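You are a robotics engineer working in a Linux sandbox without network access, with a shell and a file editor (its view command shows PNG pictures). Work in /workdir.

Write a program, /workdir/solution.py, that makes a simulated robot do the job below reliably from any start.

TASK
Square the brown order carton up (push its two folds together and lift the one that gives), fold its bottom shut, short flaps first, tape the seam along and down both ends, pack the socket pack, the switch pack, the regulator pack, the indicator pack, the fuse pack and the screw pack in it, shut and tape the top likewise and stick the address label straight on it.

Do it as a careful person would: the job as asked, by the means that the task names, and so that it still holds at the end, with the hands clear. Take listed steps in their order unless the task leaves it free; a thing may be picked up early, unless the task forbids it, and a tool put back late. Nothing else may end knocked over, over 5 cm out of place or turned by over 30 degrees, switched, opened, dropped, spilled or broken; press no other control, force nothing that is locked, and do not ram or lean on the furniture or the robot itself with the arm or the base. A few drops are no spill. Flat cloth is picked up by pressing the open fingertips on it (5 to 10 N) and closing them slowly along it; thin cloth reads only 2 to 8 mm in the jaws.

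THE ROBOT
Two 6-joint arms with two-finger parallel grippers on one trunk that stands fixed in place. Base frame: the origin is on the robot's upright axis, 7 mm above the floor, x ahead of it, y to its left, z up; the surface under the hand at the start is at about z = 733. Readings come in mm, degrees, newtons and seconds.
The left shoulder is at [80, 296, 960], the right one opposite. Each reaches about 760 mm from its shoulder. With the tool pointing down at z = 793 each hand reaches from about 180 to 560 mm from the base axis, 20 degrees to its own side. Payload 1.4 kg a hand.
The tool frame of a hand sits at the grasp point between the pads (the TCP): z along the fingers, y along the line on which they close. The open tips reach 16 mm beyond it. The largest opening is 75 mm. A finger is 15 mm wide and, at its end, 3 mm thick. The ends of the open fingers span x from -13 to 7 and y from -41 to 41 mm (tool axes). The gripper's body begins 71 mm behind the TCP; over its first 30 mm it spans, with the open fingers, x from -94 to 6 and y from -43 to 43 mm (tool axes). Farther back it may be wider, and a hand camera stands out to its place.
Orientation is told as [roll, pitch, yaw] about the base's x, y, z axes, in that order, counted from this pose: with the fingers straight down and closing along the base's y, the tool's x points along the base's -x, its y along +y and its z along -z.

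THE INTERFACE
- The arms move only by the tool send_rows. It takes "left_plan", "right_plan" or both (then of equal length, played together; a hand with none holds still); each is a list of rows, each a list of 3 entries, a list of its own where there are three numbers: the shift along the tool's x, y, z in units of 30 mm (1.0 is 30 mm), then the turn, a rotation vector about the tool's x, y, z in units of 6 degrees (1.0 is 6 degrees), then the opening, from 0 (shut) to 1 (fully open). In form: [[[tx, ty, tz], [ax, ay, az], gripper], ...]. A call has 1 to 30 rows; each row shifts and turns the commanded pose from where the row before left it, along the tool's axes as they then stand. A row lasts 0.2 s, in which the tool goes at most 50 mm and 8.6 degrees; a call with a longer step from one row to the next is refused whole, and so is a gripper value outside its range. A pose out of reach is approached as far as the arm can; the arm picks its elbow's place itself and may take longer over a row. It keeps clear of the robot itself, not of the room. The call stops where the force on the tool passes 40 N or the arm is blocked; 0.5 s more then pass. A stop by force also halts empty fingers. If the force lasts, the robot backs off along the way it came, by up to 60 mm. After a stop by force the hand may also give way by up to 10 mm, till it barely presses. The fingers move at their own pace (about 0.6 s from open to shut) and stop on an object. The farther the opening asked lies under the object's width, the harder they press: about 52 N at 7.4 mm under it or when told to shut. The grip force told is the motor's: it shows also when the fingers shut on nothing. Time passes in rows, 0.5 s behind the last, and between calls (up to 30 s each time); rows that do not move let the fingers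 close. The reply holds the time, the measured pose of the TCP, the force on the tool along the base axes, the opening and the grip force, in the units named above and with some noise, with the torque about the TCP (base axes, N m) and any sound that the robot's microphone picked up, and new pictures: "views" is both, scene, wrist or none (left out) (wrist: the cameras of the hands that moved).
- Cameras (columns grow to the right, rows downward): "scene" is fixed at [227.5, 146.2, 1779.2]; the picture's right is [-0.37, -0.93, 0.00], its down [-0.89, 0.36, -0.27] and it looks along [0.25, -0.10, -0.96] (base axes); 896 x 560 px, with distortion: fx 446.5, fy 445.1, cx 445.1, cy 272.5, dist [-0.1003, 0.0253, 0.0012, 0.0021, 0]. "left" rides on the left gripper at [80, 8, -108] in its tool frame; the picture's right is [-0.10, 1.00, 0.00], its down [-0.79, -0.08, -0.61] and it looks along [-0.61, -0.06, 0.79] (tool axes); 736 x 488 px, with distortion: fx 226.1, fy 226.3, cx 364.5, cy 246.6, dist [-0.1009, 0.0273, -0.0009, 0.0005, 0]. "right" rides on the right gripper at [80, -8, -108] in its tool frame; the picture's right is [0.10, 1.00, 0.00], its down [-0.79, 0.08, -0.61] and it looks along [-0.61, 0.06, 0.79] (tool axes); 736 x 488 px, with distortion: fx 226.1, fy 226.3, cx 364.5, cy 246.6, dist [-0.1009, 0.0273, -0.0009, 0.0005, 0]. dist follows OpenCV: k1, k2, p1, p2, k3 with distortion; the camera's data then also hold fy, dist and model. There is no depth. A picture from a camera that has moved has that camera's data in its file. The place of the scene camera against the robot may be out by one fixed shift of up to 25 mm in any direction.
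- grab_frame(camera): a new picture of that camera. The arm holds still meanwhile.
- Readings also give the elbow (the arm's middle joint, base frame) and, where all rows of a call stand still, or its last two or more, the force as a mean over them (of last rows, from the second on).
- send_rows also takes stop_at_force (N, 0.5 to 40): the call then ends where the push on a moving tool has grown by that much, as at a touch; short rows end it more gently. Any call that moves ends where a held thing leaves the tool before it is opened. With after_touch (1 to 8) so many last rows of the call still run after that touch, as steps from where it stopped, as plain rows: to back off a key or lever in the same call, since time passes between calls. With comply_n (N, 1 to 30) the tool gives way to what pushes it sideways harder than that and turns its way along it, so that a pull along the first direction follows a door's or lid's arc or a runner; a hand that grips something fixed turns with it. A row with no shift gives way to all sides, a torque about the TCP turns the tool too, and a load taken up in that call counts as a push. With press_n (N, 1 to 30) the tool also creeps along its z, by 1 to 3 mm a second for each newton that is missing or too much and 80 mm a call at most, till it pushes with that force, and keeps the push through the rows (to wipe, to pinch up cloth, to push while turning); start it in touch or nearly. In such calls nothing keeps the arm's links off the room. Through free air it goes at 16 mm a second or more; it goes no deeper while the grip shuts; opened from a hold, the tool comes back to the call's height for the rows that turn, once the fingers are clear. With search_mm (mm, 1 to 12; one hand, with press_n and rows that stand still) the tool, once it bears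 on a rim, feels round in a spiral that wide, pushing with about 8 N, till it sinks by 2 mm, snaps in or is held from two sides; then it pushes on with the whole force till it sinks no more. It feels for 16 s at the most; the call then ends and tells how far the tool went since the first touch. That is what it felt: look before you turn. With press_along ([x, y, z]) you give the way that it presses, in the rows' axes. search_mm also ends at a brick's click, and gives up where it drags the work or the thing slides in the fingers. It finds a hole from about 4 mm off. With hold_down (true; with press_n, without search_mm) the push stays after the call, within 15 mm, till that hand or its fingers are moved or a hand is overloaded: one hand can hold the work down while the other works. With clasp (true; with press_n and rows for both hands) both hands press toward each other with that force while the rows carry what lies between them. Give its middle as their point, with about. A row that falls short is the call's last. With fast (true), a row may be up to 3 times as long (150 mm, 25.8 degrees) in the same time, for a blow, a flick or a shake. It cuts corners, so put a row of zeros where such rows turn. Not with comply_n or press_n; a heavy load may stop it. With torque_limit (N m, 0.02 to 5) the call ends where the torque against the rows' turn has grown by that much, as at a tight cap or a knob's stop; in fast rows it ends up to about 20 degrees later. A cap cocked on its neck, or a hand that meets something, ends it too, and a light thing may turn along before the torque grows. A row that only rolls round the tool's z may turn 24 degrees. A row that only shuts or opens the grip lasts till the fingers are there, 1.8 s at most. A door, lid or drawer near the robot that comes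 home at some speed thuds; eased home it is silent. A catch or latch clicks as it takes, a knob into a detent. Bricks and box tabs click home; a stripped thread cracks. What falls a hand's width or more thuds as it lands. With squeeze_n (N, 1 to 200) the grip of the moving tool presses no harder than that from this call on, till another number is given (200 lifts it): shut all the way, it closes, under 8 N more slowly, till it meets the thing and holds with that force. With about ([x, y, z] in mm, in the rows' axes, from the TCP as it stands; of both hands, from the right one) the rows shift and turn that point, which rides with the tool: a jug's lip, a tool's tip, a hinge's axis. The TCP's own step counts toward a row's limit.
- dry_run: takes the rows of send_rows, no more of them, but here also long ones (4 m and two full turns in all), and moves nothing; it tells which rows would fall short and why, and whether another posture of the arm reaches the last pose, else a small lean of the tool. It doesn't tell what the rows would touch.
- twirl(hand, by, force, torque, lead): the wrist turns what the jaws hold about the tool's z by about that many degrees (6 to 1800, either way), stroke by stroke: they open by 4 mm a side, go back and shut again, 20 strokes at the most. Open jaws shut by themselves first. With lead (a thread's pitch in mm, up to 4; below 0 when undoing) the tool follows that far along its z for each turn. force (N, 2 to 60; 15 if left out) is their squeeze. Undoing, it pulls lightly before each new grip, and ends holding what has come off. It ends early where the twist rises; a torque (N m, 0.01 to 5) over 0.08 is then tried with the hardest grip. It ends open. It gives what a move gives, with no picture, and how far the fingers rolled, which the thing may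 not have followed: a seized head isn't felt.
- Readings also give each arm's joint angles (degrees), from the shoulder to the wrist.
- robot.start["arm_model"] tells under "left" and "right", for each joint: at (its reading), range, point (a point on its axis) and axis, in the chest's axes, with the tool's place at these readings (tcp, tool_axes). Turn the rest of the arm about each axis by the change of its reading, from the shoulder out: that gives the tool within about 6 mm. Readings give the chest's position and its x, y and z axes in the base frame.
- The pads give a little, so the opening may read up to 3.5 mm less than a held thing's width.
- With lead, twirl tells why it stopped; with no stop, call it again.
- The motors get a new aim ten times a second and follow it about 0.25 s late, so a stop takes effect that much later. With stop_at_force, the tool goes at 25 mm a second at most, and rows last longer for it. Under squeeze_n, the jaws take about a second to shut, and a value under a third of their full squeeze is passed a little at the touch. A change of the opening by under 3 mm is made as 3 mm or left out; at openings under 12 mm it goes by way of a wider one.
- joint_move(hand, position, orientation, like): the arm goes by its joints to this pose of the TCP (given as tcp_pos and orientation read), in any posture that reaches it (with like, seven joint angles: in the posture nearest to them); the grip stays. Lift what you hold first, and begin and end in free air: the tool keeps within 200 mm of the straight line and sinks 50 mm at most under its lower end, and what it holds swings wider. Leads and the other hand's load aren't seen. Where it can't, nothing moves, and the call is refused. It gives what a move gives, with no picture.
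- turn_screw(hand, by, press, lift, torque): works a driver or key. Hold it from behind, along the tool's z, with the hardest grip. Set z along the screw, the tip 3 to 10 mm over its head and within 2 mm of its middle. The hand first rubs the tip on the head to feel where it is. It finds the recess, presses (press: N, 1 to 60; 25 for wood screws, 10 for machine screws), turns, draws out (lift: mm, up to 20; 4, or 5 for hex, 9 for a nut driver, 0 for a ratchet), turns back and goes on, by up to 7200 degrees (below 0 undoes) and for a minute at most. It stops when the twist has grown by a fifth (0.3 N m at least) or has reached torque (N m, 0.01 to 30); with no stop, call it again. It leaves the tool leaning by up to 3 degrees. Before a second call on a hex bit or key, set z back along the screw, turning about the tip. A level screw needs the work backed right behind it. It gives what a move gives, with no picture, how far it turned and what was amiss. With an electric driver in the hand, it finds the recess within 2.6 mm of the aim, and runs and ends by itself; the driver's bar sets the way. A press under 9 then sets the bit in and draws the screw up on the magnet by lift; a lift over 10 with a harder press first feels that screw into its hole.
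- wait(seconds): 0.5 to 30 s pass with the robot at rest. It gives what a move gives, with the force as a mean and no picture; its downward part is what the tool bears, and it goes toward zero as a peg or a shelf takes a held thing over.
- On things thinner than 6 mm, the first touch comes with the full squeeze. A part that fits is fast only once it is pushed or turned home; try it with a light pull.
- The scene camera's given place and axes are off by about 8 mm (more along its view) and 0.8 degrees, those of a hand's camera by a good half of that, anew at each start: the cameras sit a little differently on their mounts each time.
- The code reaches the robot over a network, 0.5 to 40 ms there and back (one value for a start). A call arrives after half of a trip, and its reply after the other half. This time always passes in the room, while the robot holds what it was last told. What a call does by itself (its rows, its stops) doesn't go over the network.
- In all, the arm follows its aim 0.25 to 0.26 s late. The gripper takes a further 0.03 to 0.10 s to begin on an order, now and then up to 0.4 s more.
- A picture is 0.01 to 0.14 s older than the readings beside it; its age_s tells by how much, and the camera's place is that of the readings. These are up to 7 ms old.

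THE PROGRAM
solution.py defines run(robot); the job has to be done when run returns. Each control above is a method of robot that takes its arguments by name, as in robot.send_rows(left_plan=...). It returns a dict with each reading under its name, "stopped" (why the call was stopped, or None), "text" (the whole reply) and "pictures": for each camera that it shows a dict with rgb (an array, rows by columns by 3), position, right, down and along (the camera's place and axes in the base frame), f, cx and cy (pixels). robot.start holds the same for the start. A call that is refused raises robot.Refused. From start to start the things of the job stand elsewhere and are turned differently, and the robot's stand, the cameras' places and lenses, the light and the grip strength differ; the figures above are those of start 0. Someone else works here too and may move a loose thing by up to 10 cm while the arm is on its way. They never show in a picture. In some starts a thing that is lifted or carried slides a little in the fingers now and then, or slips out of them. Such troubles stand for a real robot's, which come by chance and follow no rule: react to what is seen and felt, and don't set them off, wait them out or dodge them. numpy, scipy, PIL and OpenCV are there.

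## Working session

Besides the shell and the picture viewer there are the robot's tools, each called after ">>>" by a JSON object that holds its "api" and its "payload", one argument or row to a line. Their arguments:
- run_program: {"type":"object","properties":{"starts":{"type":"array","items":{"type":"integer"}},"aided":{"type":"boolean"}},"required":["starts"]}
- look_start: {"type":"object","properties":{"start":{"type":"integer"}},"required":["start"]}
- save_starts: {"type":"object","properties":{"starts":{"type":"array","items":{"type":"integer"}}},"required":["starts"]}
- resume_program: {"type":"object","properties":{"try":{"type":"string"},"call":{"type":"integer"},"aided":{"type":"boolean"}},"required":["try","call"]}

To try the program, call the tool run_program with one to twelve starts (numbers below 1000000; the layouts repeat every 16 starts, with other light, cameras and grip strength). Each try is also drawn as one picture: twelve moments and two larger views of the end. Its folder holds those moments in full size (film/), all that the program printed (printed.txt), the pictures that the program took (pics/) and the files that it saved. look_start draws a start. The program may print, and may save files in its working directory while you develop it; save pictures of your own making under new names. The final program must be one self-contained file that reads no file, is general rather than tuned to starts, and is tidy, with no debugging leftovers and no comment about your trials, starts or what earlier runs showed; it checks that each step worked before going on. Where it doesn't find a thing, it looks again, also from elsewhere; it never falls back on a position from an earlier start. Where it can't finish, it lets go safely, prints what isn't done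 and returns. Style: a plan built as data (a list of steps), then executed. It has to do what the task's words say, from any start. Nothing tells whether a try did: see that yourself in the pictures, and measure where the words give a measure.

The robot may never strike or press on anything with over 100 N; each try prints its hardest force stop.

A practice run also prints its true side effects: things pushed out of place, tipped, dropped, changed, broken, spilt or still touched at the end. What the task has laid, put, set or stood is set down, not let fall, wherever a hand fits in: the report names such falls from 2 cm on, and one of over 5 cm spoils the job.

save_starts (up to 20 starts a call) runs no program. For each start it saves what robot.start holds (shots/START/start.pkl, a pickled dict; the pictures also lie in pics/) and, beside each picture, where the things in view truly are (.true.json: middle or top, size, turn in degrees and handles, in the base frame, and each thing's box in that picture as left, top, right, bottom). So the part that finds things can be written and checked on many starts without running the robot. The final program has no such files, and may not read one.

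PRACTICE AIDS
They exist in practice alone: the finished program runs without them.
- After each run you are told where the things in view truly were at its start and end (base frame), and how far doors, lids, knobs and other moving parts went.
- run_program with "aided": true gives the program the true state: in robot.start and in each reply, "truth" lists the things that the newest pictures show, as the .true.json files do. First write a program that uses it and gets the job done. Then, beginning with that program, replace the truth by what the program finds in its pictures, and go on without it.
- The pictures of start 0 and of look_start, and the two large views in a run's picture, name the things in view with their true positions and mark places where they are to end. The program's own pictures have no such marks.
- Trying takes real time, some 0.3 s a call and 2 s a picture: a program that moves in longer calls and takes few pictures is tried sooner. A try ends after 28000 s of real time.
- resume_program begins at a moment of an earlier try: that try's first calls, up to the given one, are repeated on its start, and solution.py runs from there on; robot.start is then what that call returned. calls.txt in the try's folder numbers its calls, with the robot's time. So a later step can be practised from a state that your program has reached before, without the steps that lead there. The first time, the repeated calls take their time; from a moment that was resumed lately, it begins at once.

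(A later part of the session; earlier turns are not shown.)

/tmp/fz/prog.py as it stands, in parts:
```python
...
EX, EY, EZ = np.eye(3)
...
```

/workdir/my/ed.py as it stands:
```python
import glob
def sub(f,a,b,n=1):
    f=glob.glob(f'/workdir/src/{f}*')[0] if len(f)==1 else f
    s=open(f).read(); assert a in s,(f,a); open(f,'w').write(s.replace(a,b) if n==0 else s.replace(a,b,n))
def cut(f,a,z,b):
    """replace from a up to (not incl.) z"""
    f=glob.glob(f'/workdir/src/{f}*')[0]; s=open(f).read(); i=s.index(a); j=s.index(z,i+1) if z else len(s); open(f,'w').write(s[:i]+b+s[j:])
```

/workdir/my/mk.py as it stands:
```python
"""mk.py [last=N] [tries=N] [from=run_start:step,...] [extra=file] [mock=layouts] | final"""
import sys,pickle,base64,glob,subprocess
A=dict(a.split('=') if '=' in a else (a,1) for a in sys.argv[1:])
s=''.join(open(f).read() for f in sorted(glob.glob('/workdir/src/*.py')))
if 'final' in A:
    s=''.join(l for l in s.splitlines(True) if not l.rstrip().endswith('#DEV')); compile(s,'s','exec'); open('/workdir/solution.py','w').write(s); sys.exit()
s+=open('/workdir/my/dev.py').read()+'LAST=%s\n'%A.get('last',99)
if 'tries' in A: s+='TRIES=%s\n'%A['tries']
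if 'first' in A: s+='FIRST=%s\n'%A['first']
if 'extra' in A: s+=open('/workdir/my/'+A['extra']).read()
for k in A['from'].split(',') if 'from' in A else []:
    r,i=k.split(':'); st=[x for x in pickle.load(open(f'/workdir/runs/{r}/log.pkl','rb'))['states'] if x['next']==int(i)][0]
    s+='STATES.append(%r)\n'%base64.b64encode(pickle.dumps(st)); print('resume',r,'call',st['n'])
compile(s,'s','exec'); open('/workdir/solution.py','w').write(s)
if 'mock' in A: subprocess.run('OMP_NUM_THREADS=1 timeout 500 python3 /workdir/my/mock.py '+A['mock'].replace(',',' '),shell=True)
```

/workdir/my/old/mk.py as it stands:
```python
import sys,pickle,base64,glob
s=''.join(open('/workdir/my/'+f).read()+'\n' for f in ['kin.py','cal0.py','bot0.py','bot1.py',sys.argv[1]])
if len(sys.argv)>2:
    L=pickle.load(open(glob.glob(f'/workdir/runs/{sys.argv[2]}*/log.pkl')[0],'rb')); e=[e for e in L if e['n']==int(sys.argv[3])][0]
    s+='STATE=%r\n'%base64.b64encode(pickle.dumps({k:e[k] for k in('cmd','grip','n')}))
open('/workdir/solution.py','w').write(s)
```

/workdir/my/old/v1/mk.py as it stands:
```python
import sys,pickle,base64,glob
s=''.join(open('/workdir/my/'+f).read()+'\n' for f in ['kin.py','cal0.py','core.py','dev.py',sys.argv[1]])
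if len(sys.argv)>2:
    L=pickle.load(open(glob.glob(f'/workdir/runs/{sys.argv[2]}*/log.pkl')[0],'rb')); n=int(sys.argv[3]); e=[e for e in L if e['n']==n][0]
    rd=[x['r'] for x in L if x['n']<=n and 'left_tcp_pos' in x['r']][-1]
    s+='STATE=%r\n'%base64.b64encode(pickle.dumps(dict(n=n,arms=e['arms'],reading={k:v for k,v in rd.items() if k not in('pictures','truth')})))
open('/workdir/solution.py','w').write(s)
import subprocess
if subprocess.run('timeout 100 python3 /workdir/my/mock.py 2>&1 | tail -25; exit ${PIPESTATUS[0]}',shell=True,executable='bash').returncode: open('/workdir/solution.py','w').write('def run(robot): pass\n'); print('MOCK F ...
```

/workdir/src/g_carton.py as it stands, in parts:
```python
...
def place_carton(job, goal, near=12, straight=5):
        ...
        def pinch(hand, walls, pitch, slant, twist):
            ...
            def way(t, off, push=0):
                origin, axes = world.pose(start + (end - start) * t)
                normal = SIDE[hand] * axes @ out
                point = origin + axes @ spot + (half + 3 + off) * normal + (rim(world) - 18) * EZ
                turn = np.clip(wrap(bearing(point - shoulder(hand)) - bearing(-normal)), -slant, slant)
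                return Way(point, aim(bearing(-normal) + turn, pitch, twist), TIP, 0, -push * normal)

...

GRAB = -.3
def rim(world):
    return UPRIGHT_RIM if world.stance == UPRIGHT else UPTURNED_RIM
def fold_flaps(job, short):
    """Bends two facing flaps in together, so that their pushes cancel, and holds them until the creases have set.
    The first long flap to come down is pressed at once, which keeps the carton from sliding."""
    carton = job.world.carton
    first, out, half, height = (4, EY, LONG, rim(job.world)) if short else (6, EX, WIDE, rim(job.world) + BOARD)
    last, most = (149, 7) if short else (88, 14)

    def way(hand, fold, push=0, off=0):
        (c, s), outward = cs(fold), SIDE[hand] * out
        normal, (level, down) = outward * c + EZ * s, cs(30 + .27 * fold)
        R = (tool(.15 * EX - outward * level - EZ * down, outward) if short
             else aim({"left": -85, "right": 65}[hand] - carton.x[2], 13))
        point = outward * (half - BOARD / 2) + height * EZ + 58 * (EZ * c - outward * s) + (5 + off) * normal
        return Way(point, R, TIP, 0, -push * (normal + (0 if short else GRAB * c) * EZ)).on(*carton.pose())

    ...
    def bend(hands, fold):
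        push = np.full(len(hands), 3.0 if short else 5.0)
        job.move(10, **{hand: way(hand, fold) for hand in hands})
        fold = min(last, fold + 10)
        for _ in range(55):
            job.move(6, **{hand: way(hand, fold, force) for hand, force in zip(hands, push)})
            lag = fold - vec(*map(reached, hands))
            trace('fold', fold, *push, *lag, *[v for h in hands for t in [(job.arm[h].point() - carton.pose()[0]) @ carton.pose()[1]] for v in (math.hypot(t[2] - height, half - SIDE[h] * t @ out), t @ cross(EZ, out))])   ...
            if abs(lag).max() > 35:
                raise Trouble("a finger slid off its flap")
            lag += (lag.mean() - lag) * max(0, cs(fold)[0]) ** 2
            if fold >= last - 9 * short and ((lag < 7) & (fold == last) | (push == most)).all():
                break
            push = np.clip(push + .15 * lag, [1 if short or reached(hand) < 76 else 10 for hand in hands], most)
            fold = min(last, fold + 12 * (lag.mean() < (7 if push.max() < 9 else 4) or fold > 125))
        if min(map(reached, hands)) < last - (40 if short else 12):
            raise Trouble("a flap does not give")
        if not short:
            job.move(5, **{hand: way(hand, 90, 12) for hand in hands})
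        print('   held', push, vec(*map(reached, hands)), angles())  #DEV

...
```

>>> {"api": "resume_program", "payload": {
  "try": "097_start145",
  "call": 199,
  "aided": true
}}

```text
start 145: the program ran to its end; ended at 548 s after 20 calls; force stops 0; side effects: none; picture: runs/099_start145/film.png
truly, at the start (base frame, mm): brown order carton middle [482.0, 87.0, 745.0], turned -107.0 degrees; socket pack middle [334.0, 183.0, 765.0], turned -130.0 degrees; brown order carton inside top [437.0, 101.0, 822.0], turned -107.0 degrees; switch pack middle [494.0, 296.0, 765.0], turned -165.0 degrees; regulator pack middle [672.0, 69.0, 764.0], turned 118.0 degrees; indicator pack middle [610.0, 266.0, 757.0], turned -176.0 degrees; fuse pack middle [698.0, 334.0, 759.0], turned 173.0 degrees; screw pack middle [688.0, -26.0, 758.0], turned -125.0 degrees; address label middle [605.0, -518.0, 818.0], turned -98.0 degrees; brown order carton back bottom flap middle [350.0, -29.0, 754.0], turned to 0.0 degrees (shut 90.0, open 0.0); brown order carton right bottom flap middle [344.0, -64.0, 747.0], turned to -0.0 degrees (shut 90.0, open 0.0); brown order carton left bottom flap middle [408.0, 146.0, 751.0], turned to 0.0 degrees (shut 90.0, open 0.0); brown order carton back wall middle [438.0, -56.0, 754.0], turned to 178.0 degrees (shut 90.0, open 0.0); brown order carton front bottom flap middle [394.0, 114.0, 745.0], turned to 0.0 degrees (shut 90.0, open 0.0); brown order carton left wall middle [492.0, 121.0, 751.0], turned to 2.0 degrees (shut 90.0, open 0.0); brown order carton back top flap middle [525.0, -83.0, 754.0], turned to 0.0 degrees (shut 90.0, open 0.0)
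truly, at the end (base frame, mm): brown order carton middle [425.0, -71.0, 872.0], turned -29.0 degrees; socket pack middle [525.0, 474.0, 765.0], turned 111.0 degrees; brown order carton inside top [463.0, -4.0, 919.0], turned -29.0 degrees; switch pack middle [557.0, 347.0, 765.0], turned -166.0 degrees; regulator pack middle [357.0, 487.0, 764.0], turned -147.0 degrees; indicator pack middle [423.0, 541.0, 757.0], turned 124.0 degrees; fuse pack middle [449.0, 426.0, 759.0], turned -162.0 degrees; screw pack middle [360.0, 397.0, 758.0], turned -73.0 degrees; address label middle [605.0, -518.0, 818.0], turned -98.0 degrees; brown order carton left bottom flap middle [400.0, 29.0, 920.0], turned to 92.4 degrees (shut 90.0, open 0.0); brown order carton front bottom flap middle [438.0, -48.0, 952.0], turned to 45.3 degrees (shut 90.0, open 0.0); brown order carton left wall middle [368.0, 49.0, 872.0], turned to 87.4 degrees (shut 90.0, open 0.0); brown order carton back bottom flap middle [491.0, 33.0, 948.0], turned to 53.4 degrees (shut 90.0, open 0.0); brown order carton back wall middle [506.0, 60.0, 872.0], turned to 92.6 degrees (shut 90.0, open 0.0); brown order carton right bottom flap middle [531.0, -41.0, 920.0], turned to 92.0 degrees (shut 90.0, open 0.0); brown order carton left top flap middle [368.0, 49.0, 785.0], turned to -0.0 degrees (shut 90.0, open 0.0)
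truly, parts that move: brown order carton back bottom flap turns from 90 (shut) to 0 (open) degrees: 0 at the start, 0 to 90.5 on the way, 53.4 at the end; brown order carton right bottom flap turns from 90 (shut) to 0 (open) degrees: -0 at the start, -0 to 94.4 on the way, 92 at the end; brown order carton left bottom flap turns from 90 (shut) to 0 (open) degrees: 0 at the start, 0 to 92.4 on the way, 92.4 at the end; brown order carton back wall turns from 90 (shut) to 0 (open) degrees: 178 at the start, 91.8 to 178 on the way, 92.6 at the end; brown order carton front bottom flap turns from 90 (shut) to 0 (open) degrees: 0 at the start, 0 to 77.7 on the way, 45.3 at the end; brown order carton left wall turns from 90 (shut) to 0 (open) degrees: 2 at the start, 2 to 88.2 on the way, 87.4 at the end; brown order carton back top flap turns from 90 (shut) to 0 (open) degrees: 0 at the start, 0 to 0 on the way, 0 at the end; brown order carton left top flap turns from 90 (shut) to 0 (open) degrees: -0 at the start, -0 to -0 on the way, -0 at the end
```

```bash
cd /workdir; cut -c1-130 runs/$(ls runs | tail -1)/trace.txt
```

```text
199 resumed 0.0 [array([0, 0, 0]), array([-0, 0, 0])]
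199 == 10 fold the long bottom flaps t491 real 0
202      fold 10.0 5.0 5.0 -5.2 -1.7 54.9 3.3 63.0 -2.6 lw87 bb10 lb92 rb92 fb10
203      fold 22.0 4.5 4.5 7.0 2.7 54.8 -0.9 59.0 -1.5 lw87 bb12 lb92 rb92 fb16
204      fold 34.0 5.2 5.2 15.4 2.4 54.9 -2.2 59.3 -1.5 lw87 bb15 lb92 rb92 fb29
205      fold 34.0 6.9 6.2 12.2 1.6 55.3 -2.1 59.4 -1.6 lw87 bb18 lb92 rb92 fb31
206      fold 46.0 8.2 7.0 8.4 0.0 56.5 -2.7 58.8 -1.1 lw87 bb36 lb92 rb92 fb46
207      fold 46.0 9.1 7.3 5.2 -1.5 56.9 -2.4 58.4 -1.2 lw88 bb40 lb92 rb92 fb48
208      fold 58.0 9.7 7.3 -7.1 -2.5 61.5 3.2 58.8 1.6 lw88 bb68 lb92 rb92 fb62
209      fold 70.0 8.7 6.8 -17.8 0.2 69.0 12.9 58.9 -0.7 lw88 bb90 lb92 rb92 fb65
210      fold 82.0 10.0 6.7 -5.7 3.7 70.2 12.5 60.9 1.5 lw88 bb90 lb92 rb92 fb78
211      fold 88.0 10.0 10.0 0.5 9.0 69.8 12.5 63.9 1.4 lw88 bb90 lb92 rb92 fb78
212      fold 88.0 10.1 11.4 0.5 9.4 69.9 12.4 64.5 0.8 lw88 bb90 lb92 rb92 fb78
213      fold 88.0 10.1 12.8 0.5 9.7 70.1 12.5 65.0 1.4 lw88 bb90 lb92 rb92 fb78
214      fold 88.0 10.2 14.0 0.4 9.7 70.6 12.6 64.7 2.2 lw88 bb90 lb92 rb92 fb78
215    held [10 14] [87 79] lw88 bb90 lb92 rb93 fb78
219    see carton [466 -7 61 90 90 90 54 45] d [8 5 2] 0.67 err [6 -4 0] lw87 bb53 lb92 rb92 fb45
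219 == end t548 real 73
```

```bash
cd /workdir; cat > /tmp/e6.py <<'E'
import sys; sys.path.insert(0,'/workdir/my')
from ed import *
sub('g','GRAB = -.3\n','')
sub('g','-push * (normal + (0 if short else GRAB * c) * EZ))','-push * normal)')
sub('g','last, most = (149, 7) if short else (88, 14)','step, last, most = (12, 149, 7) if short else (6, 88, 14)')
sub('g','fold + 12 * (lag.mean()','fold + step * (lag.mean()')
E
python3 /tmp/e6.py; python3 my/mk.py from=097_start145:10 last=10 tries=1
```

```text
resume 097_start145 call 199
```

>>> {"api": "resume_program", "payload": {
  "try": "097_start145",
  "call": 199,
  "aided": true
}}

```text
start 145: the program ran to its end; ended at 550 s after 22 calls; force stops 0; side effects: none; picture: runs/100_start145/film.png
truly, at the start (base frame, mm): brown order carton middle [482.0, 87.0, 745.0], turned -107.0 degrees; socket pack middle [334.0, 183.0, 765.0], turned -130.0 degrees; brown order carton inside top [437.0, 101.0, 822.0], turned -107.0 degrees; switch pack middle [494.0, 296.0, 765.0], turned -165.0 degrees; regulator pack middle [672.0, 69.0, 764.0], turned 118.0 degrees; indicator pack middle [610.0, 266.0, 757.0], turned -176.0 degrees; fuse pack middle [698.0, 334.0, 759.0], turned 173.0 degrees; screw pack middle [688.0, -26.0, 758.0], turned -125.0 degrees; address label middle [605.0, -518.0, 818.0], turned -98.0 degrees; brown order carton back bottom flap middle [350.0, -29.0, 754.0], turned to 0.0 degrees (shut 90.0, open 0.0); brown order carton right bottom flap middle [344.0, -64.0, 747.0], turned to -0.0 degrees (shut 90.0, open 0.0); brown order carton left bottom flap middle [408.0, 146.0, 751.0], turned to 0.0 degrees (shut 90.0, open 0.0); brown order carton back wall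 middle [438.0, -56.0, 754.0], turned to 178.0 degrees (shut 90.0, open 0.0); brown order carton front bottom flap middle [394.0, 114.0, 745.0], turned to 0.0 degrees (shut 90.0, open 0.0); brown order carton left wall middle [492.0, 121.0, 751.0], turned to 2.0 degrees (shut 90.0, open 0.0); brown order carton back top flap middle [525.0, -83.0, 754.0], turned to 0.0 degrees (shut 90.0, open 0.0)
truly, at the end (base frame, mm): brown order carton middle [419.0, -78.0, 872.0], turned -29.0 degrees; socket pack middle [525.0, 474.0, 765.0], turned 111.0 degrees; brown order carton inside top [456.0, -11.0, 919.0], turned -29.0 degrees; switch pack middle [557.0, 347.0, 765.0], turned -166.0 degrees; regulator pack middle [357.0, 487.0, 764.0], turned -147.0 degrees; indicator pack middle [423.0, 541.0, 757.0], turned 124.0 degrees; fuse pack middle [449.0, 426.0, 759.0], turned -162.0 degrees; screw pack middle [360.0, 397.0, 758.0], turned -73.0 degrees; address label middle [605.0, -518.0, 818.0], turned -98.0 degrees; brown order carton left bottom flap middle [393.0, 21.0, 920.0], turned to 92.4 degrees (shut 90.0, open 0.0); brown order carton front bottom flap middle [434.0, -52.0, 948.0], turned to 53.3 degrees (shut 90.0, open 0.0); brown order carton left wall middle [361.0, 41.0, 872.0], turned to 87.4 degrees (shut 90.0, open 0.0); brown order carton back bottom flap middle [484.0, 26.0, 948.0], turned to 53.3 degrees (shut 90.0, open 0.0); brown order carton right bottom flap middle [524.0, -47.0, 920.0], turned to 91.9 degrees (shut 90.0, open 0.0); brown order carton back wall middle [499.0, 53.0, 872.0], turned to 92.6 degrees (shut 90.0, open 0.0); brown order carton left top flap middle [361.0, 41.0, 785.0], turned to -0.0 degrees (shut 90.0, open 0.0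)
truly, parts that move: brown order carton back bottom flap turns from 90 (shut) to 0 (open) degrees: 0 at the start, 0 to 90.4 on the way, 53.3 at the end; brown order carton right bottom flap turns from 90 (shut) to 0 (open) degrees: -0 at the start, -0 to 91.9 on the way, 91.9 at the end; brown order carton left bottom flap turns from 90 (shut) to 0 (open) degrees: 0 at the start, 0 to 92.4 on the way, 92.4 at the end; brown order carton back wall turns from 90 (shut) to 0 (open) degrees: 178 at the start, 91.8 to 178 on the way, 92.6 at the end; brown order carton front bottom flap turns from 90 (shut) to 0 (open) degrees: 0 at the start, 0 to 90.4 on the way, 53.3 at the end; brown order carton left wall turns from 90 (shut) to 0 (open) degrees: 2 at the start, 2 to 88.2 on the way, 87.4 at the end; brown order carton back top flap turns from 90 (shut) to 0 (open) degrees: 0 at the start, 0 to 0 on the way, 0 at the end; brown order carton left top flap turns from 90 (shut) to 0 (open) degrees: -0 at the start, -0 to -0 on the way, -0 at the end
```

```bash
cd /workdir; cut -c1-130 runs/$(ls runs | tail -1)/trace.txt
```

```text
199 resumed 0.0 [array([0, 0, 0]), array([-0, 0, 0])]
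199 == 10 fold the long bottom flaps t491 real 0
202      fold 10.0 5.0 5.0 -5.1 -1.1 55.6 3.2 55.5 1.1 lw87 bb9 lb92 rb92 fb10
203      fold 16.0 4.5 4.5 -0.3 1.8 55.5 2.5 55.4 1.0 lw87 bb10 lb92 rb92 fb13
204      fold 22.0 4.6 4.7 6.3 2.3 55.3 1.3 55.7 0.7 lw87 bb12 lb92 rb92 fb17
205      fold 28.0 5.3 5.3 8.9 1.3 55.6 1.0 56.1 0.5 lw87 bb15 lb92 rb92 fb24
206      fold 34.0 6.2 5.9 9.1 -0.8 56.3 0.5 55.8 0.9 lw87 bb20 lb92 rb92 fb34
207      fold 40.0 7.1 6.3 6.8 -1.9 56.5 0.4 56.1 1.2 lw87 bb31 lb92 rb92 fb42
208      fold 46.0 7.7 6.4 2.6 -1.3 57.0 -0.2 55.6 1.3 lw87 bb43 lb92 rb92 fb48
209      fold 52.0 8.0 6.4 1.9 -1.3 57.1 0.3 55.8 1.4 lw87 bb50 lb92 rb92 fb55
210      fold 58.0 8.1 6.2 -10.0 -1.5 59.4 4.9 56.9 1.1 lw87 bb71 lb92 rb92 fb61
211      fold 64.0 6.8 5.8 -12.1 -0.7 63.6 7.3 59.0 2.1 lw87 bb80 lb92 rb92 fb65
212      fold 70.0 10.0 5.6 -17.2 -0.2 70.0 11.4 59.5 1.2 lw87 bb90 lb92 rb92 fb71
213      fold 76.0 10.0 5.4 -11.0 -0.0 71.0 8.9 60.6 2.1 lw87 bb90 lb92 rb92 fb78
214      fold 82.0 10.0 10.0 -4.6 -5.6 68.8 5.5 58.3 8.0 lw87 bb90 lb92 rb92 fb90
215      fold 88.0 10.0 10.0 1.9 0.4 66.2 1.3 60.8 3.9 lw87 bb90 lb92 rb92 fb90
216      fold 88.0 10.3 10.1 1.9 0.4 65.7 0.0 60.8 3.9 lw87 bb90 lb92 rb92 fb90
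217    held [10 10] [86 88] lw87 bb90 lb92 rb92 fb90
221    see carton [460 -14 61 90 90 90 54 64] d [1 -2 2] 0.63 err [5 -4 0] lw87 bb53 lb92 rb92 fb53
221 == end t550 real 73
```

```bash
cd /workdir && ls src my | head -80 && cat src/g_carton.py
```

```text
my:
a1.py
a2.py
all16.png
board.png
cal0.py
cam.py
dev.py
dn.sh
dr.py
e1.py
e2.py
ed.py
fs.py
fz.sh
in1.py
in2.py
kin.py
last.sh
lay.py
lf.py
m.png
m10.pkl
m2.pkl
m2.png
m5.pkl
ma.sh
mk.py
mo.sh
mock.py
mockx.py
mockx0.py
mont.py
o10.txt
o2.txt
o5.txt
off.py
old
ortho16.png
pc1.py
pc2.py
pc3.py
pk.py
rl.py
s1.py
s10.py
s11.py
s12.py
s2.py
s3.py
s4.py
s5.py
s6.py
s7.py
s8.py
s9.py
sum.sh
sv1.py
sv2.py
sv3.py
sv4.py
sv5.py
sv6.py
t1.py
t2.py
t4.py
t5.py
t6.py
t7.py
t8.py
t9.py
tp.py
trims.pkl
v1.py
v2.py
x1.py
x2.py
x3.py
x4.py
x5.py


# ---------------------------------------------------------------- squaring the carton up

FLAT_MIDDLE = vec(0, -75, 0)


def is_flat(world):
    return world.stance == LYING and world.carton.x[3] < 25


def flat_path(job):
    """The places through which the flat carton slides to where it is squared up, clear of the board."""
    world = job.world
    origin, axes = world.carton.pose()
    start, end = origin + axes @ FLAT_MIDDLE, job.station + 70 * EY + FLAT_MIDDLE
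    foot, facing = world.board.pose()
    path = []
    for t in np.linspace(0, 1, 9):
        yaw = wrap(world.carton.x[2]) * (1 - t)
        x = vec(*(start + t * (end - start) - rot(EZ, yaw) @ FLAT_MIDDLE)[:2], yaw, 2)
        x[:2] -= facing[:2, 0] * max(0, ((world.carton.corners(x) - foot) @ facing[:, 0]).max() + 25) * (0 < t < 1)
        path.append(x)
    return path


def work_zone(job):
    """Shapes that cover all that the carton and the hands sweep over, low on the table."""
    zone = [job.station + block(*bounds) for bounds in ((-140, 140, -205, 200), (-85, 90, 0, 305), (-25, 95, -290, 350))]
    zone.append(tape_place(job) * (1, 1, 0) + prism(disc(0, 0, 150), 0, 1))
    return zone + [job.world.carton.corners(x) for x in (flat_path(job) if is_flat(job.world) else [None])]


def slide_flat(job):
    """Slides the flat carton to the station under two fingertips."""
    world, carton = job.world, job.world.carton
    for _ in range(5):
        job.find(carton)
        path = flat_path(job)
        if norm((path[0] - path[-1])[:2]) < 15 and abs(path[0][2]) < 6:
            return
        if any(in_the_way(job, thing) for thing in (world.gun, *world.packs)):
            park_gun(job)
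            gather_packs(job, True)
            continue
        path = [x for x in path if abs(x[2] - path[0][2]) < 80]
        spots = sorted((vec(0, 35, 9), vec(0, -185, 9)), key=lambda spot: -spot[1] * cs(path[len(path) // 2][2])[0])

        def stroke(hand, skew, pitch, turn):
            spot = spots[HANDS.index(hand)] + SIDE[hand] * skew * EX
            points = [origin + axes @ spot for origin, axes in map(world.pose, path)]
            ways = [Way(point, aim(bearing(point - shoulder(hand)) - SIDE[hand] * turn, pitch), PAD, 0,
                        1.4 * unit(point - last) - 4 * EZ) for last, point in zip(points[:1] + points, points)]
            first, last = (way.but(force=NOTHING) for way in (ways[0], ways[-1]))
            return [first.but(45 * EZ), first, *ways, last, last.but(45 * EZ)]

        strokes = job.easiest_pair(stroke, (0, 40, -40, 80, -80), [*itertools.product((62, 52, 44, 38), (15, 0))], enough=12)
        job.travel(**{hand: ways[0] for hand, ways in strokes.items()})
        job.move(12, **strokes)
        carton.x = path[-1]
    raise Trouble("the flat carton does not slide")


def square_up(job):
    """Pushes the two folds together, lifts the right one, and bends the creases past square."""
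    carton = job.world.carton
    if is_flat(job.world):
        slide_flat(job)
    pose = carton.pose()
    back = vec(0, 13, 15)

    def left(u, z, push=0):
        return Way(vec(0, u, z), rot(EX, -36) @ tool(vec(.1, 0, -1), -EX), TIP, 0,
                   -push * EY - (z < 3) * (1 + .1 * push) * EZ).on(*pose)

    def right(u, z, push=0, against=115, lean=20, out=.1):
        return Way(vec(0, u, z), rot(EX, lean) @ tool(vec(out, 0, -1), -EX), back, 20,
                   push * unit(vec(0, against - u, 4 - z))).on(*pose)

    def span():
        return norm(job.left.point() - job.right.point())

    if is_flat(job.world):
        job.travel(left=left(127, 60), right=right(-274, 60))
        job.move(15, left=left(123, 2), right=right(-271, 7))
        job.move(5, left=left(119, 2, 5), right=right(-262, 7, 5))
        job.move(8, right=right(-250, 70, 5))
        flat = span()
        for push in range(9, 28, 3):
            job.move(5, left=left(118, 2, push), right=right(-250, 70, push))
            print('   push', push, round(flat, 1), round(span(), 1), angles())  #DEV
            if span() < 335:
                raise Trouble("a finger slid off the carton's fold")
            if span() < flat - 5:
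                break
        else:
            raise Trouble("the carton does not open")
        carton.x[3] = 25
    elif carton.x[3] < 65:
        c, s = cs(carton.x[3])
        job.travel(left=left(135, 60), right=right(-130 - 150 * c, 150 * s + 50, lean=25))
        job.move(10, left=left(121, 2), right=right(-120 - 150 * c, 150 * s + 2, lean=25))
    shift = 0
    if carton.x[3] < 65:
        for opening, shift, z in ((35, 5, 2), (55, 5, 2), (65, -5, 14), (80, -35, 14), (95, -65, 14)):
            c, s = cs(opening)
            if opening > carton.x[3]:
                job.move(8, left=left(115 + shift - (z - 2) * c / s, z, 2 / s),
                         right=right(shift - 110 - 150 * c, 150 * s + 2, 2 / s, shift + 110, 2.5 + opening / 2, .2))
        job.move(right=job.right.goal.but(force=-4 * EZ), left=job.left.goal.but(force=NOTHING))
        job.move(15, left=[left(shift + 141, 18), left(shift + 176, 94), left(shift + 256, 144)])
    else:
        c, s = cs(carton.x[3])
        top = right(-103 - 150 * c, 150 * s + 7, lean=50, out=.2)
        job.travel(right=top.but(40 * EZ))
        job.move(10, right=[top, top.but(force=-4 * EZ)])
    for opening, push in ((105, 4), (115, 3), (125, 3), (137, 3), (125, 1.5), (110, 1), (95, 0)):
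        c, s = cs(opening)
        job.move(8, right=right(shift - 110 - 150 * c, 150 * s + 6, lean=50, out=.2).but(force=-push * EZ))
        if opening > 135:
            job.wait(6)
    job.move(right=job.right.goal.but(50 * EZ))
    job.world.stand(LYING, carton.x[:3] + .7 * shift * pose[1][:, 1])
    job.find(carton)
    if abs(carton.x[3] - 90) > 12:
        raise Trouble("the carton does not stand square")


# ---------------------------------------------------------------- turning and shifting the carton

# For each stance: where the fingertips clasp an end wall, how far the carton reaches from the robot,
# and the height of the point that will be its middle after the turn.
CLASPS = {LYING: (vec(12, 0, 108), 128.5, WIDE), UPTURNED: (vec(0, 0, 128), WIDE, 100), TIPPED: (vec(22, 0, 108), 85, WIDE)}


def roll_over(job, stance):
    """Clasps the end walls with four fingertips and gives the carton a quarter turn away from the robot.
    The fingers stay nearly level all the way: steeper ones slide on the card."""
    world, carton = job.world, job.world.carton
    if world.stance > stance:
        return
    spot, far, middle = CLASPS[stance]
    start, end = carton.x[:3].copy(), job.station + (spot[2] - middle - spot[0]) * EX

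    def clasp(turn, up=0, push=0, gap=0):
        (c, s), way = cs(turn), rot(EY, 29 + turn) @ EX
        point, slant = vec(spot[0], 0, spot[2] * c + (far - spot[0]) * s + up), min(.45, -.23 / way[2])
        return {hand: Way(point + side * (LONG + gap) * EY,
                          rot(EZ, side * gap / 6) @ tool(way * slant - side * math.sqrt(1 - slant ** 2) * EY, way),
                          TIP - 4 * EX, 56, -side * push * EY).on(*world.pose(start + (end - start) * turn / 90))
                for hand, side in SIDE.items()}

    def follow(speed, *clasps):
        job.move(speed, 4, **{hand: [ways[hand] for ways in clasps] for hand in HANDS})

    job.travel(**clasp(0, gap=28))
    follow(8, clasp(0, gap=-2), clasp(0, push=7))
    print('   span', round(norm(job.left.point() - job.right.point())), angles())  #DEV
    if abs(norm(job.left.point() - job.right.point()) - 2 * LONG) > 15:
        raise Trouble("the hands missed the carton's end walls")
    follow(10, *(clasp(turn, 18, 7) for turn in range(0, 91, 15)))
    print('   turned', *[a.point() - a.goal.point for a in job.arm.values()], walls())  #DEV
    world.stand(stance + 1, job.station)
    follow(5, clasp(90, push=7), clasp(90))
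    follow(10, clasp(90, gap=20), clasp(90, 15, gap=35))
    job.find(carton)


def tape_place(job):
    """Turned so that the right hand can follow the seam, and so far out that its wrist passes the mast."""
    return vec(max(job.station[0], 430 + 5 * job.right.trim[3]), .4 * job.station[1] - 15, 57)


def packing_place(job):
    return vec(job.station[0] - 15, 75, 0)


# Where the carton can be pinched, and its turn at which the hands change from the end walls to the long ones.
END_WALLS = [(EY, LONG, across * EX) for across in (-25, 0, 25)]
LONG_WALLS = [(EX, WIDE, along * EY) for along in (45, 20, 70)]
CHANGE_OVER = 37


def place_carton(job, goal, near=12, straight=5):
    """Slides and turns the standing carton, pinched between a fingertip of each hand."""
    world, carton = job.world, job.world.carton
    grip, lag = 4 + .7 * len(set(world.packs) - set(world.things)), NOTHING
    for slips in range(6):
        start, end = carton.x[:3].copy(), goal.copy()
        if norm((goal - start)[:2]) < near + 2 * slips and abs(goal[2] - start[2]) < straight + slips:
            return
        if (start[2] - CHANGE_OVER) * (goal[2] - CHANGE_OVER) < 0 and abs(start[2] - CHANGE_OVER) > 6:
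            end = vec(*max(start, goal, key=lambda x: x[2])[:2], CHANGE_OVER + 4 * np.sign(goal[2] - start[2]))
        pinches = END_WALLS + LONG_WALLS if start[2] + end[2] < 2 * CHANGE_OVER else LONG_WALLS + END_WALLS
        end += lag * (lag * (end - start) > 0)

        def pinch(hand, walls, pitch, slant, twist):
            out, half, spot = walls

            def way(t, off, push=0):
                origin, axes = world.pose(start + (end - start) * t)
                normal = SIDE[hand] * axes @ out
                point = origin + axes @ spot + (half + 3 + off) * normal + (rim(world) - 18) * EZ
                turn = np.clip(wrap(bearing(point - shoulder(hand)) - bearing(-normal)), -slant, slant)
                return Way(point, aim(bearing(-normal) + turn, pitch, twist), TIP, 0, -push * normal)

            return [way(0, 30), way(0, 0), *(way(t, 0, grip) for t in np.linspace(0, 1, 5)), way(1, 0), way(1, 30)]

        options = [*itertools.product((13,), (20, 32, 44, 56), (0, 90, -90)),
                   *itertools.product((28, 20), (25, 38, 50), (0,)), (13, 64, 0), (20, 60, 0)]
        ways = job.easiest_pair(pinch, pinches, options, carton, enough=9)
        job.travel(**{hand: ways[hand][0] for hand in HANDS})
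        job.move(8, 4, **ways)
        carton.x[:3] = end
        job.find(carton)
        lag = np.clip(end - carton.x[:3], -10, 10)
    raise Trouble("the carton does not go to its place")


def bring_carton(job, place):
    place_carton(job, place(job))


# ---------------------------------------------------------------- folding the flaps

def rim(world):
    return UPRIGHT_RIM if world.stance == UPRIGHT else UPTURNED_RIM


def fold_flaps(job, short):
    """Bends two facing flaps in together, so that their pushes cancel, and holds them until the creases have set.
    The first long flap to come down is pressed at once, which keeps the carton from sliding."""
    carton = job.world.carton
    first, out, half, height = (4, EY, LONG, rim(job.world)) if short else (6, EX, WIDE, rim(job.world) + BOARD)
    step, last, most = (12, 149, 7) if short else (6, 88, 14)

    def way(hand, fold, push=0, off=0):
        (c, s), outward = cs(fold), SIDE[hand] * out
        normal, (level, down) = outward * c + EZ * s, cs(30 + .27 * fold)
        R = (tool(.15 * EX - outward * level - EZ * down, outward) if short
             else aim({"left": -85, "right": 65}[hand] - carton.x[2], 13))
        point = outward * (half - BOARD / 2) + height * EZ + 58 * (EZ * c - outward * s) + (5 + off) * normal
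        return Way(point, R, TIP, 0, -push * normal).on(*carton.pose())

    def reached(hand):
        origin, axes = carton.pose()
        tip = (job.arm[hand].point() - origin) @ axes
        return bearing((tip[2] - height, half - BOARD / 2 - SIDE[hand] * tip @ out)) + 5

    def bend(hands, fold):
        push = np.full(len(hands), 3.0 if short else 5.0)
        job.move(10, **{hand: way(hand, fold) for hand in hands})
        fold = min(last, fold + 10)
        for _ in range(55):
            job.move(6, **{hand: way(hand, fold, force) for hand, force in zip(hands, push)})
            lag = fold - vec(*map(reached, hands))
            trace('fold', fold, *push, *lag, *[v for h in hands for t in [(job.arm[h].point() - carton.pose()[0]) @ carton.pose()[1]] for v in (math.hypot(t[2] - height, half - SIDE[h] * t @ out), t @ cross(EZ, out))])  #DEV
            if abs(lag).max() > 35:
                raise Trouble("a finger slid off its flap")
            lag += (lag.mean() - lag) * max(0, cs(fold)[0]) ** 2
            if fold >= last - 9 * short and ((lag < 7) & (fold == last) | (push == most)).all():
                break
            push = np.clip(push + .15 * lag, [1 if short or reached(hand) < 76 else 10 for hand in hands], most)
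            fold = min(last, fold + step * (lag.mean() < (7 if push.max() < 9 else 4) or fold > 125))
        if min(map(reached, hands)) < last - (40 if short else 12):
            raise Trouble("a flap does not give")
        if not short:
            job.move(5, **{hand: way(hand, 90, 12) for hand in hands})
        print('   held', push, vec(*map(reached, hands)), angles())  #DEV

    place_carton(job, job.station if short else tape_place(job), 20, 6)
    start = dict(zip(HANDS, np.clip(folds(job, first), 0, last / 2) if job.world.loose else carton.x[first:]))
    job.travel(**{hand: way(hand, start[hand], off=28) for hand in HANDS})
    job.world.loose = first, first + 1
    if abs(start["left"] - start["right"]) < 25 and (short or max(start.values()) < 42):
        bend(HANDS, min(start.values()))
    else:
        for hand in sorted(HANDS, key=start.get, reverse=True):
            bend([hand], start[hand])
    job.wait(30)
    job.move(10, **{hand: [way(hand, last - 25, 1), *(way(hand, fold) for fold in range(last - 45, 35, -20)),
                           way(hand, 40, off=30)] for hand in HANDS})
    carton.x[first:first + 2] = 90 if short else 55
    if folds(job, first).min() < (62 if short else 35):
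        raise Trouble("a flap sprang back")
    settle(job)


def folds(job, first):
    """Looks how far a pair of flaps is folded."""
    job.world.loose = first, first + 1
    job.find(job.world.carton)
    return job.world.carton.x[first:first + 2].copy()


def settle(job):
    """From now on the flaps count as standing where they were last seen."""
    job.world.loose = ()
    job.world.carton.x[4:] = np.minimum(job.world.carton.x[4:], 90)


# ---------------------------------------------------------------- taping

ROLLER = vec(233, -33, 30)


def tape_seam(job):
    """Holds the long flaps shut with the left hand and rolls tape up one end, along the seam and down the other."""
    world, carton, gun = job.world, job.world.carton, job.world.gun
    top = rim(world) + 2 * BOARD

    def roller(along, up, lean, push=NOTHING, across=0):
        c, s = cs(lean)
        seat, axes = gun.seat(), np.array([(0, -s, -c), (0, -c, s), (-1, 0, 0)]).T
        return Way(vec(across, along, top + up), axes @ seat.R, (ROLLER - seat.p) @ seat.R, 0, push).on(*carton.pose())

    def roll(stops, push):
        """Rolls from stop to stop, and notes at each whether tape was heard to come off the roll."""
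        origin, axes = carton.pose()
        across = 0
        for along, up, lean in stops:
            off = (job.right.point() - origin) @ axes - (0, along, top + up)
            across = np.clip(across - .5 * off[0], -10, 10)
            give = abs(unit(push)) * np.clip(off, -9, 9)
            stuck = norm(off - give) > 19
            job.move(5, 2, right=roller(along + give[1], up + give[2], lean, push / (1 + stuck), across))
            trace('roll', along, up, *((job.right.point() - origin) @ axes - (0, along, top + up)))  #DEV
            if abs((job.right.point() - origin) @ axes - (0, along, top + up)).max() > 30:
                raise Trouble("the roller left the seam")
            rips.append("rip" in job.heard)
            job.heard = ""

    def astride(up, grip, push):
        return Way(vec(0, 20, top + 2 + up), aim(-90, 37), PAD, grip, -push * EZ).on(*carton.pose())

    def aside(along, azimuth, pitch, twist):
        way = Way(vec(60, along, top + 2), aim(azimuth - carton.x[2], pitch, twist), TIP, 0).on(*carton.pose())
        return [way.but(25 * EZ), way, way.but(force=-12 * EZ)]

    place_carton(job, tape_place(job), 24, 8)
    park_gun(job)
    take_gun(job, TAPING[0])
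    before = carton.x.copy()
    views = job.approach(carton, left=job.gaze("left", carton.pose()[0] + top * EZ), right=roller(-165, 0, 8))
    gauge_seat(job, gun, views, .22)
    if abs(carton.x - before).max() < 5:
        carton.x = before
    job.travel(left=astride(85, 75, 0))
    job.move(8, left=[astride(35, 75, 0), astride(22, 60, 4), astride(10, 52, 8), astride(0, 49, 14)])
    print('   shut', job.left.point() - job.left.goal.point, angles())  #DEV
    if abs(job.left.point()[2] - job.left.goal.point[2]) > 10:
        raise Trouble("the long flaps do not shut")

    job.heard, rips, wall = "", [], LONG + 13
    job.move(10, right=roller(-140, -52, 10))
    job.move(5, 2, right=roller(-wall, -52, 10, EY))
    roll([(-wall, up, 12.5 + up / 20) for up in range(-52, -9, 7)], 4.5 * EY)
    job.move(5, 2, right=[roller(-wall, -10, 12), roller(-129, 8, 12), roller(-118, 19, 12), roller(-102, 18, 12),
                          roller(-102, 13, 12, -EZ)])
    roll([(along, 13, 17 + along / 20) for along in range(-102, -20, 6)], -5 * EZ)
    job.move(10, left=[astride(0, 49, 0), astride(25, 0, 0).but(20 * carton.pose()[1][:, 1])])
    hold = job.easiest("left", aside, [(20, -80, 35, -90), (50, -90, 35, -90), (70, -95, 35, -90)])
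    job.move(12, left=hold)
    roll([(along, 13, 22 + .27 * along) for along in range(-21, 106, 6)], -5 * EZ)
    job.move(5, 2, right=[roller(107, 13, 50), roller(122, 19, 53), roller(139, 8, 56), roller(138, -17, 56),
                          roller(wall, -17, 56, -EY)])
    roll([(wall, up, 56) for up in range(-18, -55, -6)], -4.5 * EY)
    job.move(5, 2, right=[roller(wall, -54, 48, -2 * EY), roller(wall + 1, -54, 40, -2 * EY), roller(wall + 5, -54, 34),
                          roller(150, -45, 40), roller(150, 45, 40)])
    silence, cut = np.diff(np.flatnonzero([True, *rips, True])).max(), "snap" in job.heard
    print('   tape', sum(rips), silence, cut)  #DEV
    job.move(12, left=[hold[1], hold[0].but(30 * EZ)])
    carton.x[6:] = 90
    job.go_home("left")
    put(job, gun, gun.source)
    if folds(job, 6).min() < 75 or not cut:
        raise Trouble("the tape does not hold the flaps")
    if silence > 7:
        raise Trouble("the tape has not stuck all the way")
    settle(job)
```

```bash
cd /workdir && ls runs | tail -8 && grep fold runs/100_start145/trace.txt | head -50; cat my/lf.py
```

```text
097_start147
097_start148
097_start149
097_start150
097_start151
098_start145
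099_start145
100_start145
199 == 10 fold the long bottom flaps t491 real 0
202      fold 10.0 5.0 5.0 -5.1 -1.1 55.6 3.2 55.5 1.1 lw87 bb9 lb92 rb92 fb10
203      fold 16.0 4.5 4.5 -0.3 1.8 55.5 2.5 55.4 1.0 lw87 bb10 lb92 rb92 fb13
204      fold 22.0 4.6 4.7 6.3 2.3 55.3 1.3 55.7 0.7 lw87 bb12 lb92 rb92 fb17
205      fold 28.0 5.3 5.3 8.9 1.3 55.6 1.0 56.1 0.5 lw87 bb15 lb92 rb92 fb24
206      fold 34.0 6.2 5.9 9.1 -0.8 56.3 0.5 55.8 0.9 lw87 bb20 lb92 rb92 fb34
207      fold 40.0 7.1 6.3 6.8 -1.9 56.5 0.4 56.1 1.2 lw87 bb31 lb92 rb92 fb42
208      fold 46.0 7.7 6.4 2.6 -1.3 57.0 -0.2 55.6 1.3 lw87 bb43 lb92 rb92 fb48
209      fold 52.0 8.0 6.4 1.9 -1.3 57.1 0.3 55.8 1.4 lw87 bb50 lb92 rb92 fb55
210      fold 58.0 8.1 6.2 -10.0 -1.5 59.4 4.9 56.9 1.1 lw87 bb71 lb92 rb92 fb61
211      fold 64.0 6.8 5.8 -12.1 -0.7 63.6 7.3 59.0 2.1 lw87 bb80 lb92 rb92 fb65
212      fold 70.0 10.0 5.6 -17.2 -0.2 70.0 11.4 59.5 1.2 lw87 bb90 lb92 rb92 fb71
213      fold 76.0 10.0 5.4 -11.0 -0.0 71.0 8.9 60.6 2.1 lw87 bb90 lb92 rb92 fb78
214      fold 82.0 10.0 10.0 -4.6 -5.6 68.8 5.5 58.3 8.0 lw87 bb90 lb92 rb92 fb90
215      fold 88.0 10.0 10.0 1.9 0.4 66.2 1.3 60.8 3.9 lw87 bb90 lb92 rb92 fb90
216      fold 88.0 10.3 10.1 1.9 0.4 65.7 0.0 60.8 3.9 lw87 bb90 lb92 rb92 fb90
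import glob,re,sys,collections
import numpy as np
R=[]
for f in sorted(glob.glob('runs/*/trace.txt')):
    r=int(f.split('/')[1][:3])
    if r<int(sys.argv[1]): continue
    s=None;cur=None
    for l in open(f):
        m=re.match(r'\d+ == (\w+)',l)
        if m:
            s=m[1];cur=None
            if s in('10','24','8','22'): cur=dict(r=f.split('/')[1],s=s,d=[],p=[],bad=0);R.append(cur)
        elif cur and re.match(r'\d+ +fold \d',l) and not cur['bad']:
            e='b' if s in('10','8') else 't'; a,b=('b','f') if s in('10','24') else ('l','r')
            A=re.search(rf' {a}{e}(-?\d+)',l);B=re.search(rf' {b}{e}(-?\d+)',l); v=l.split()
            if A and B: cur['d'].append(int(A[1])-int(B[1]))
            try: cur['p'].append(max(float(v[3]),float(v[4])))
            except: pass
        elif cur and 'flaps: ' in l: cur['bad']+=1
for s in('8','22','10','24'):
    X=[c for c in R if c['s']==s and c['d']]
    print(s,len(X),sorted(max(c['d'],key=abs) for c in X),'push',np.percentile([max(c['p']) for c in X],(10,50,90)).round(1),[(c['r'],c['bad']) for c in X if c['bad']])
```

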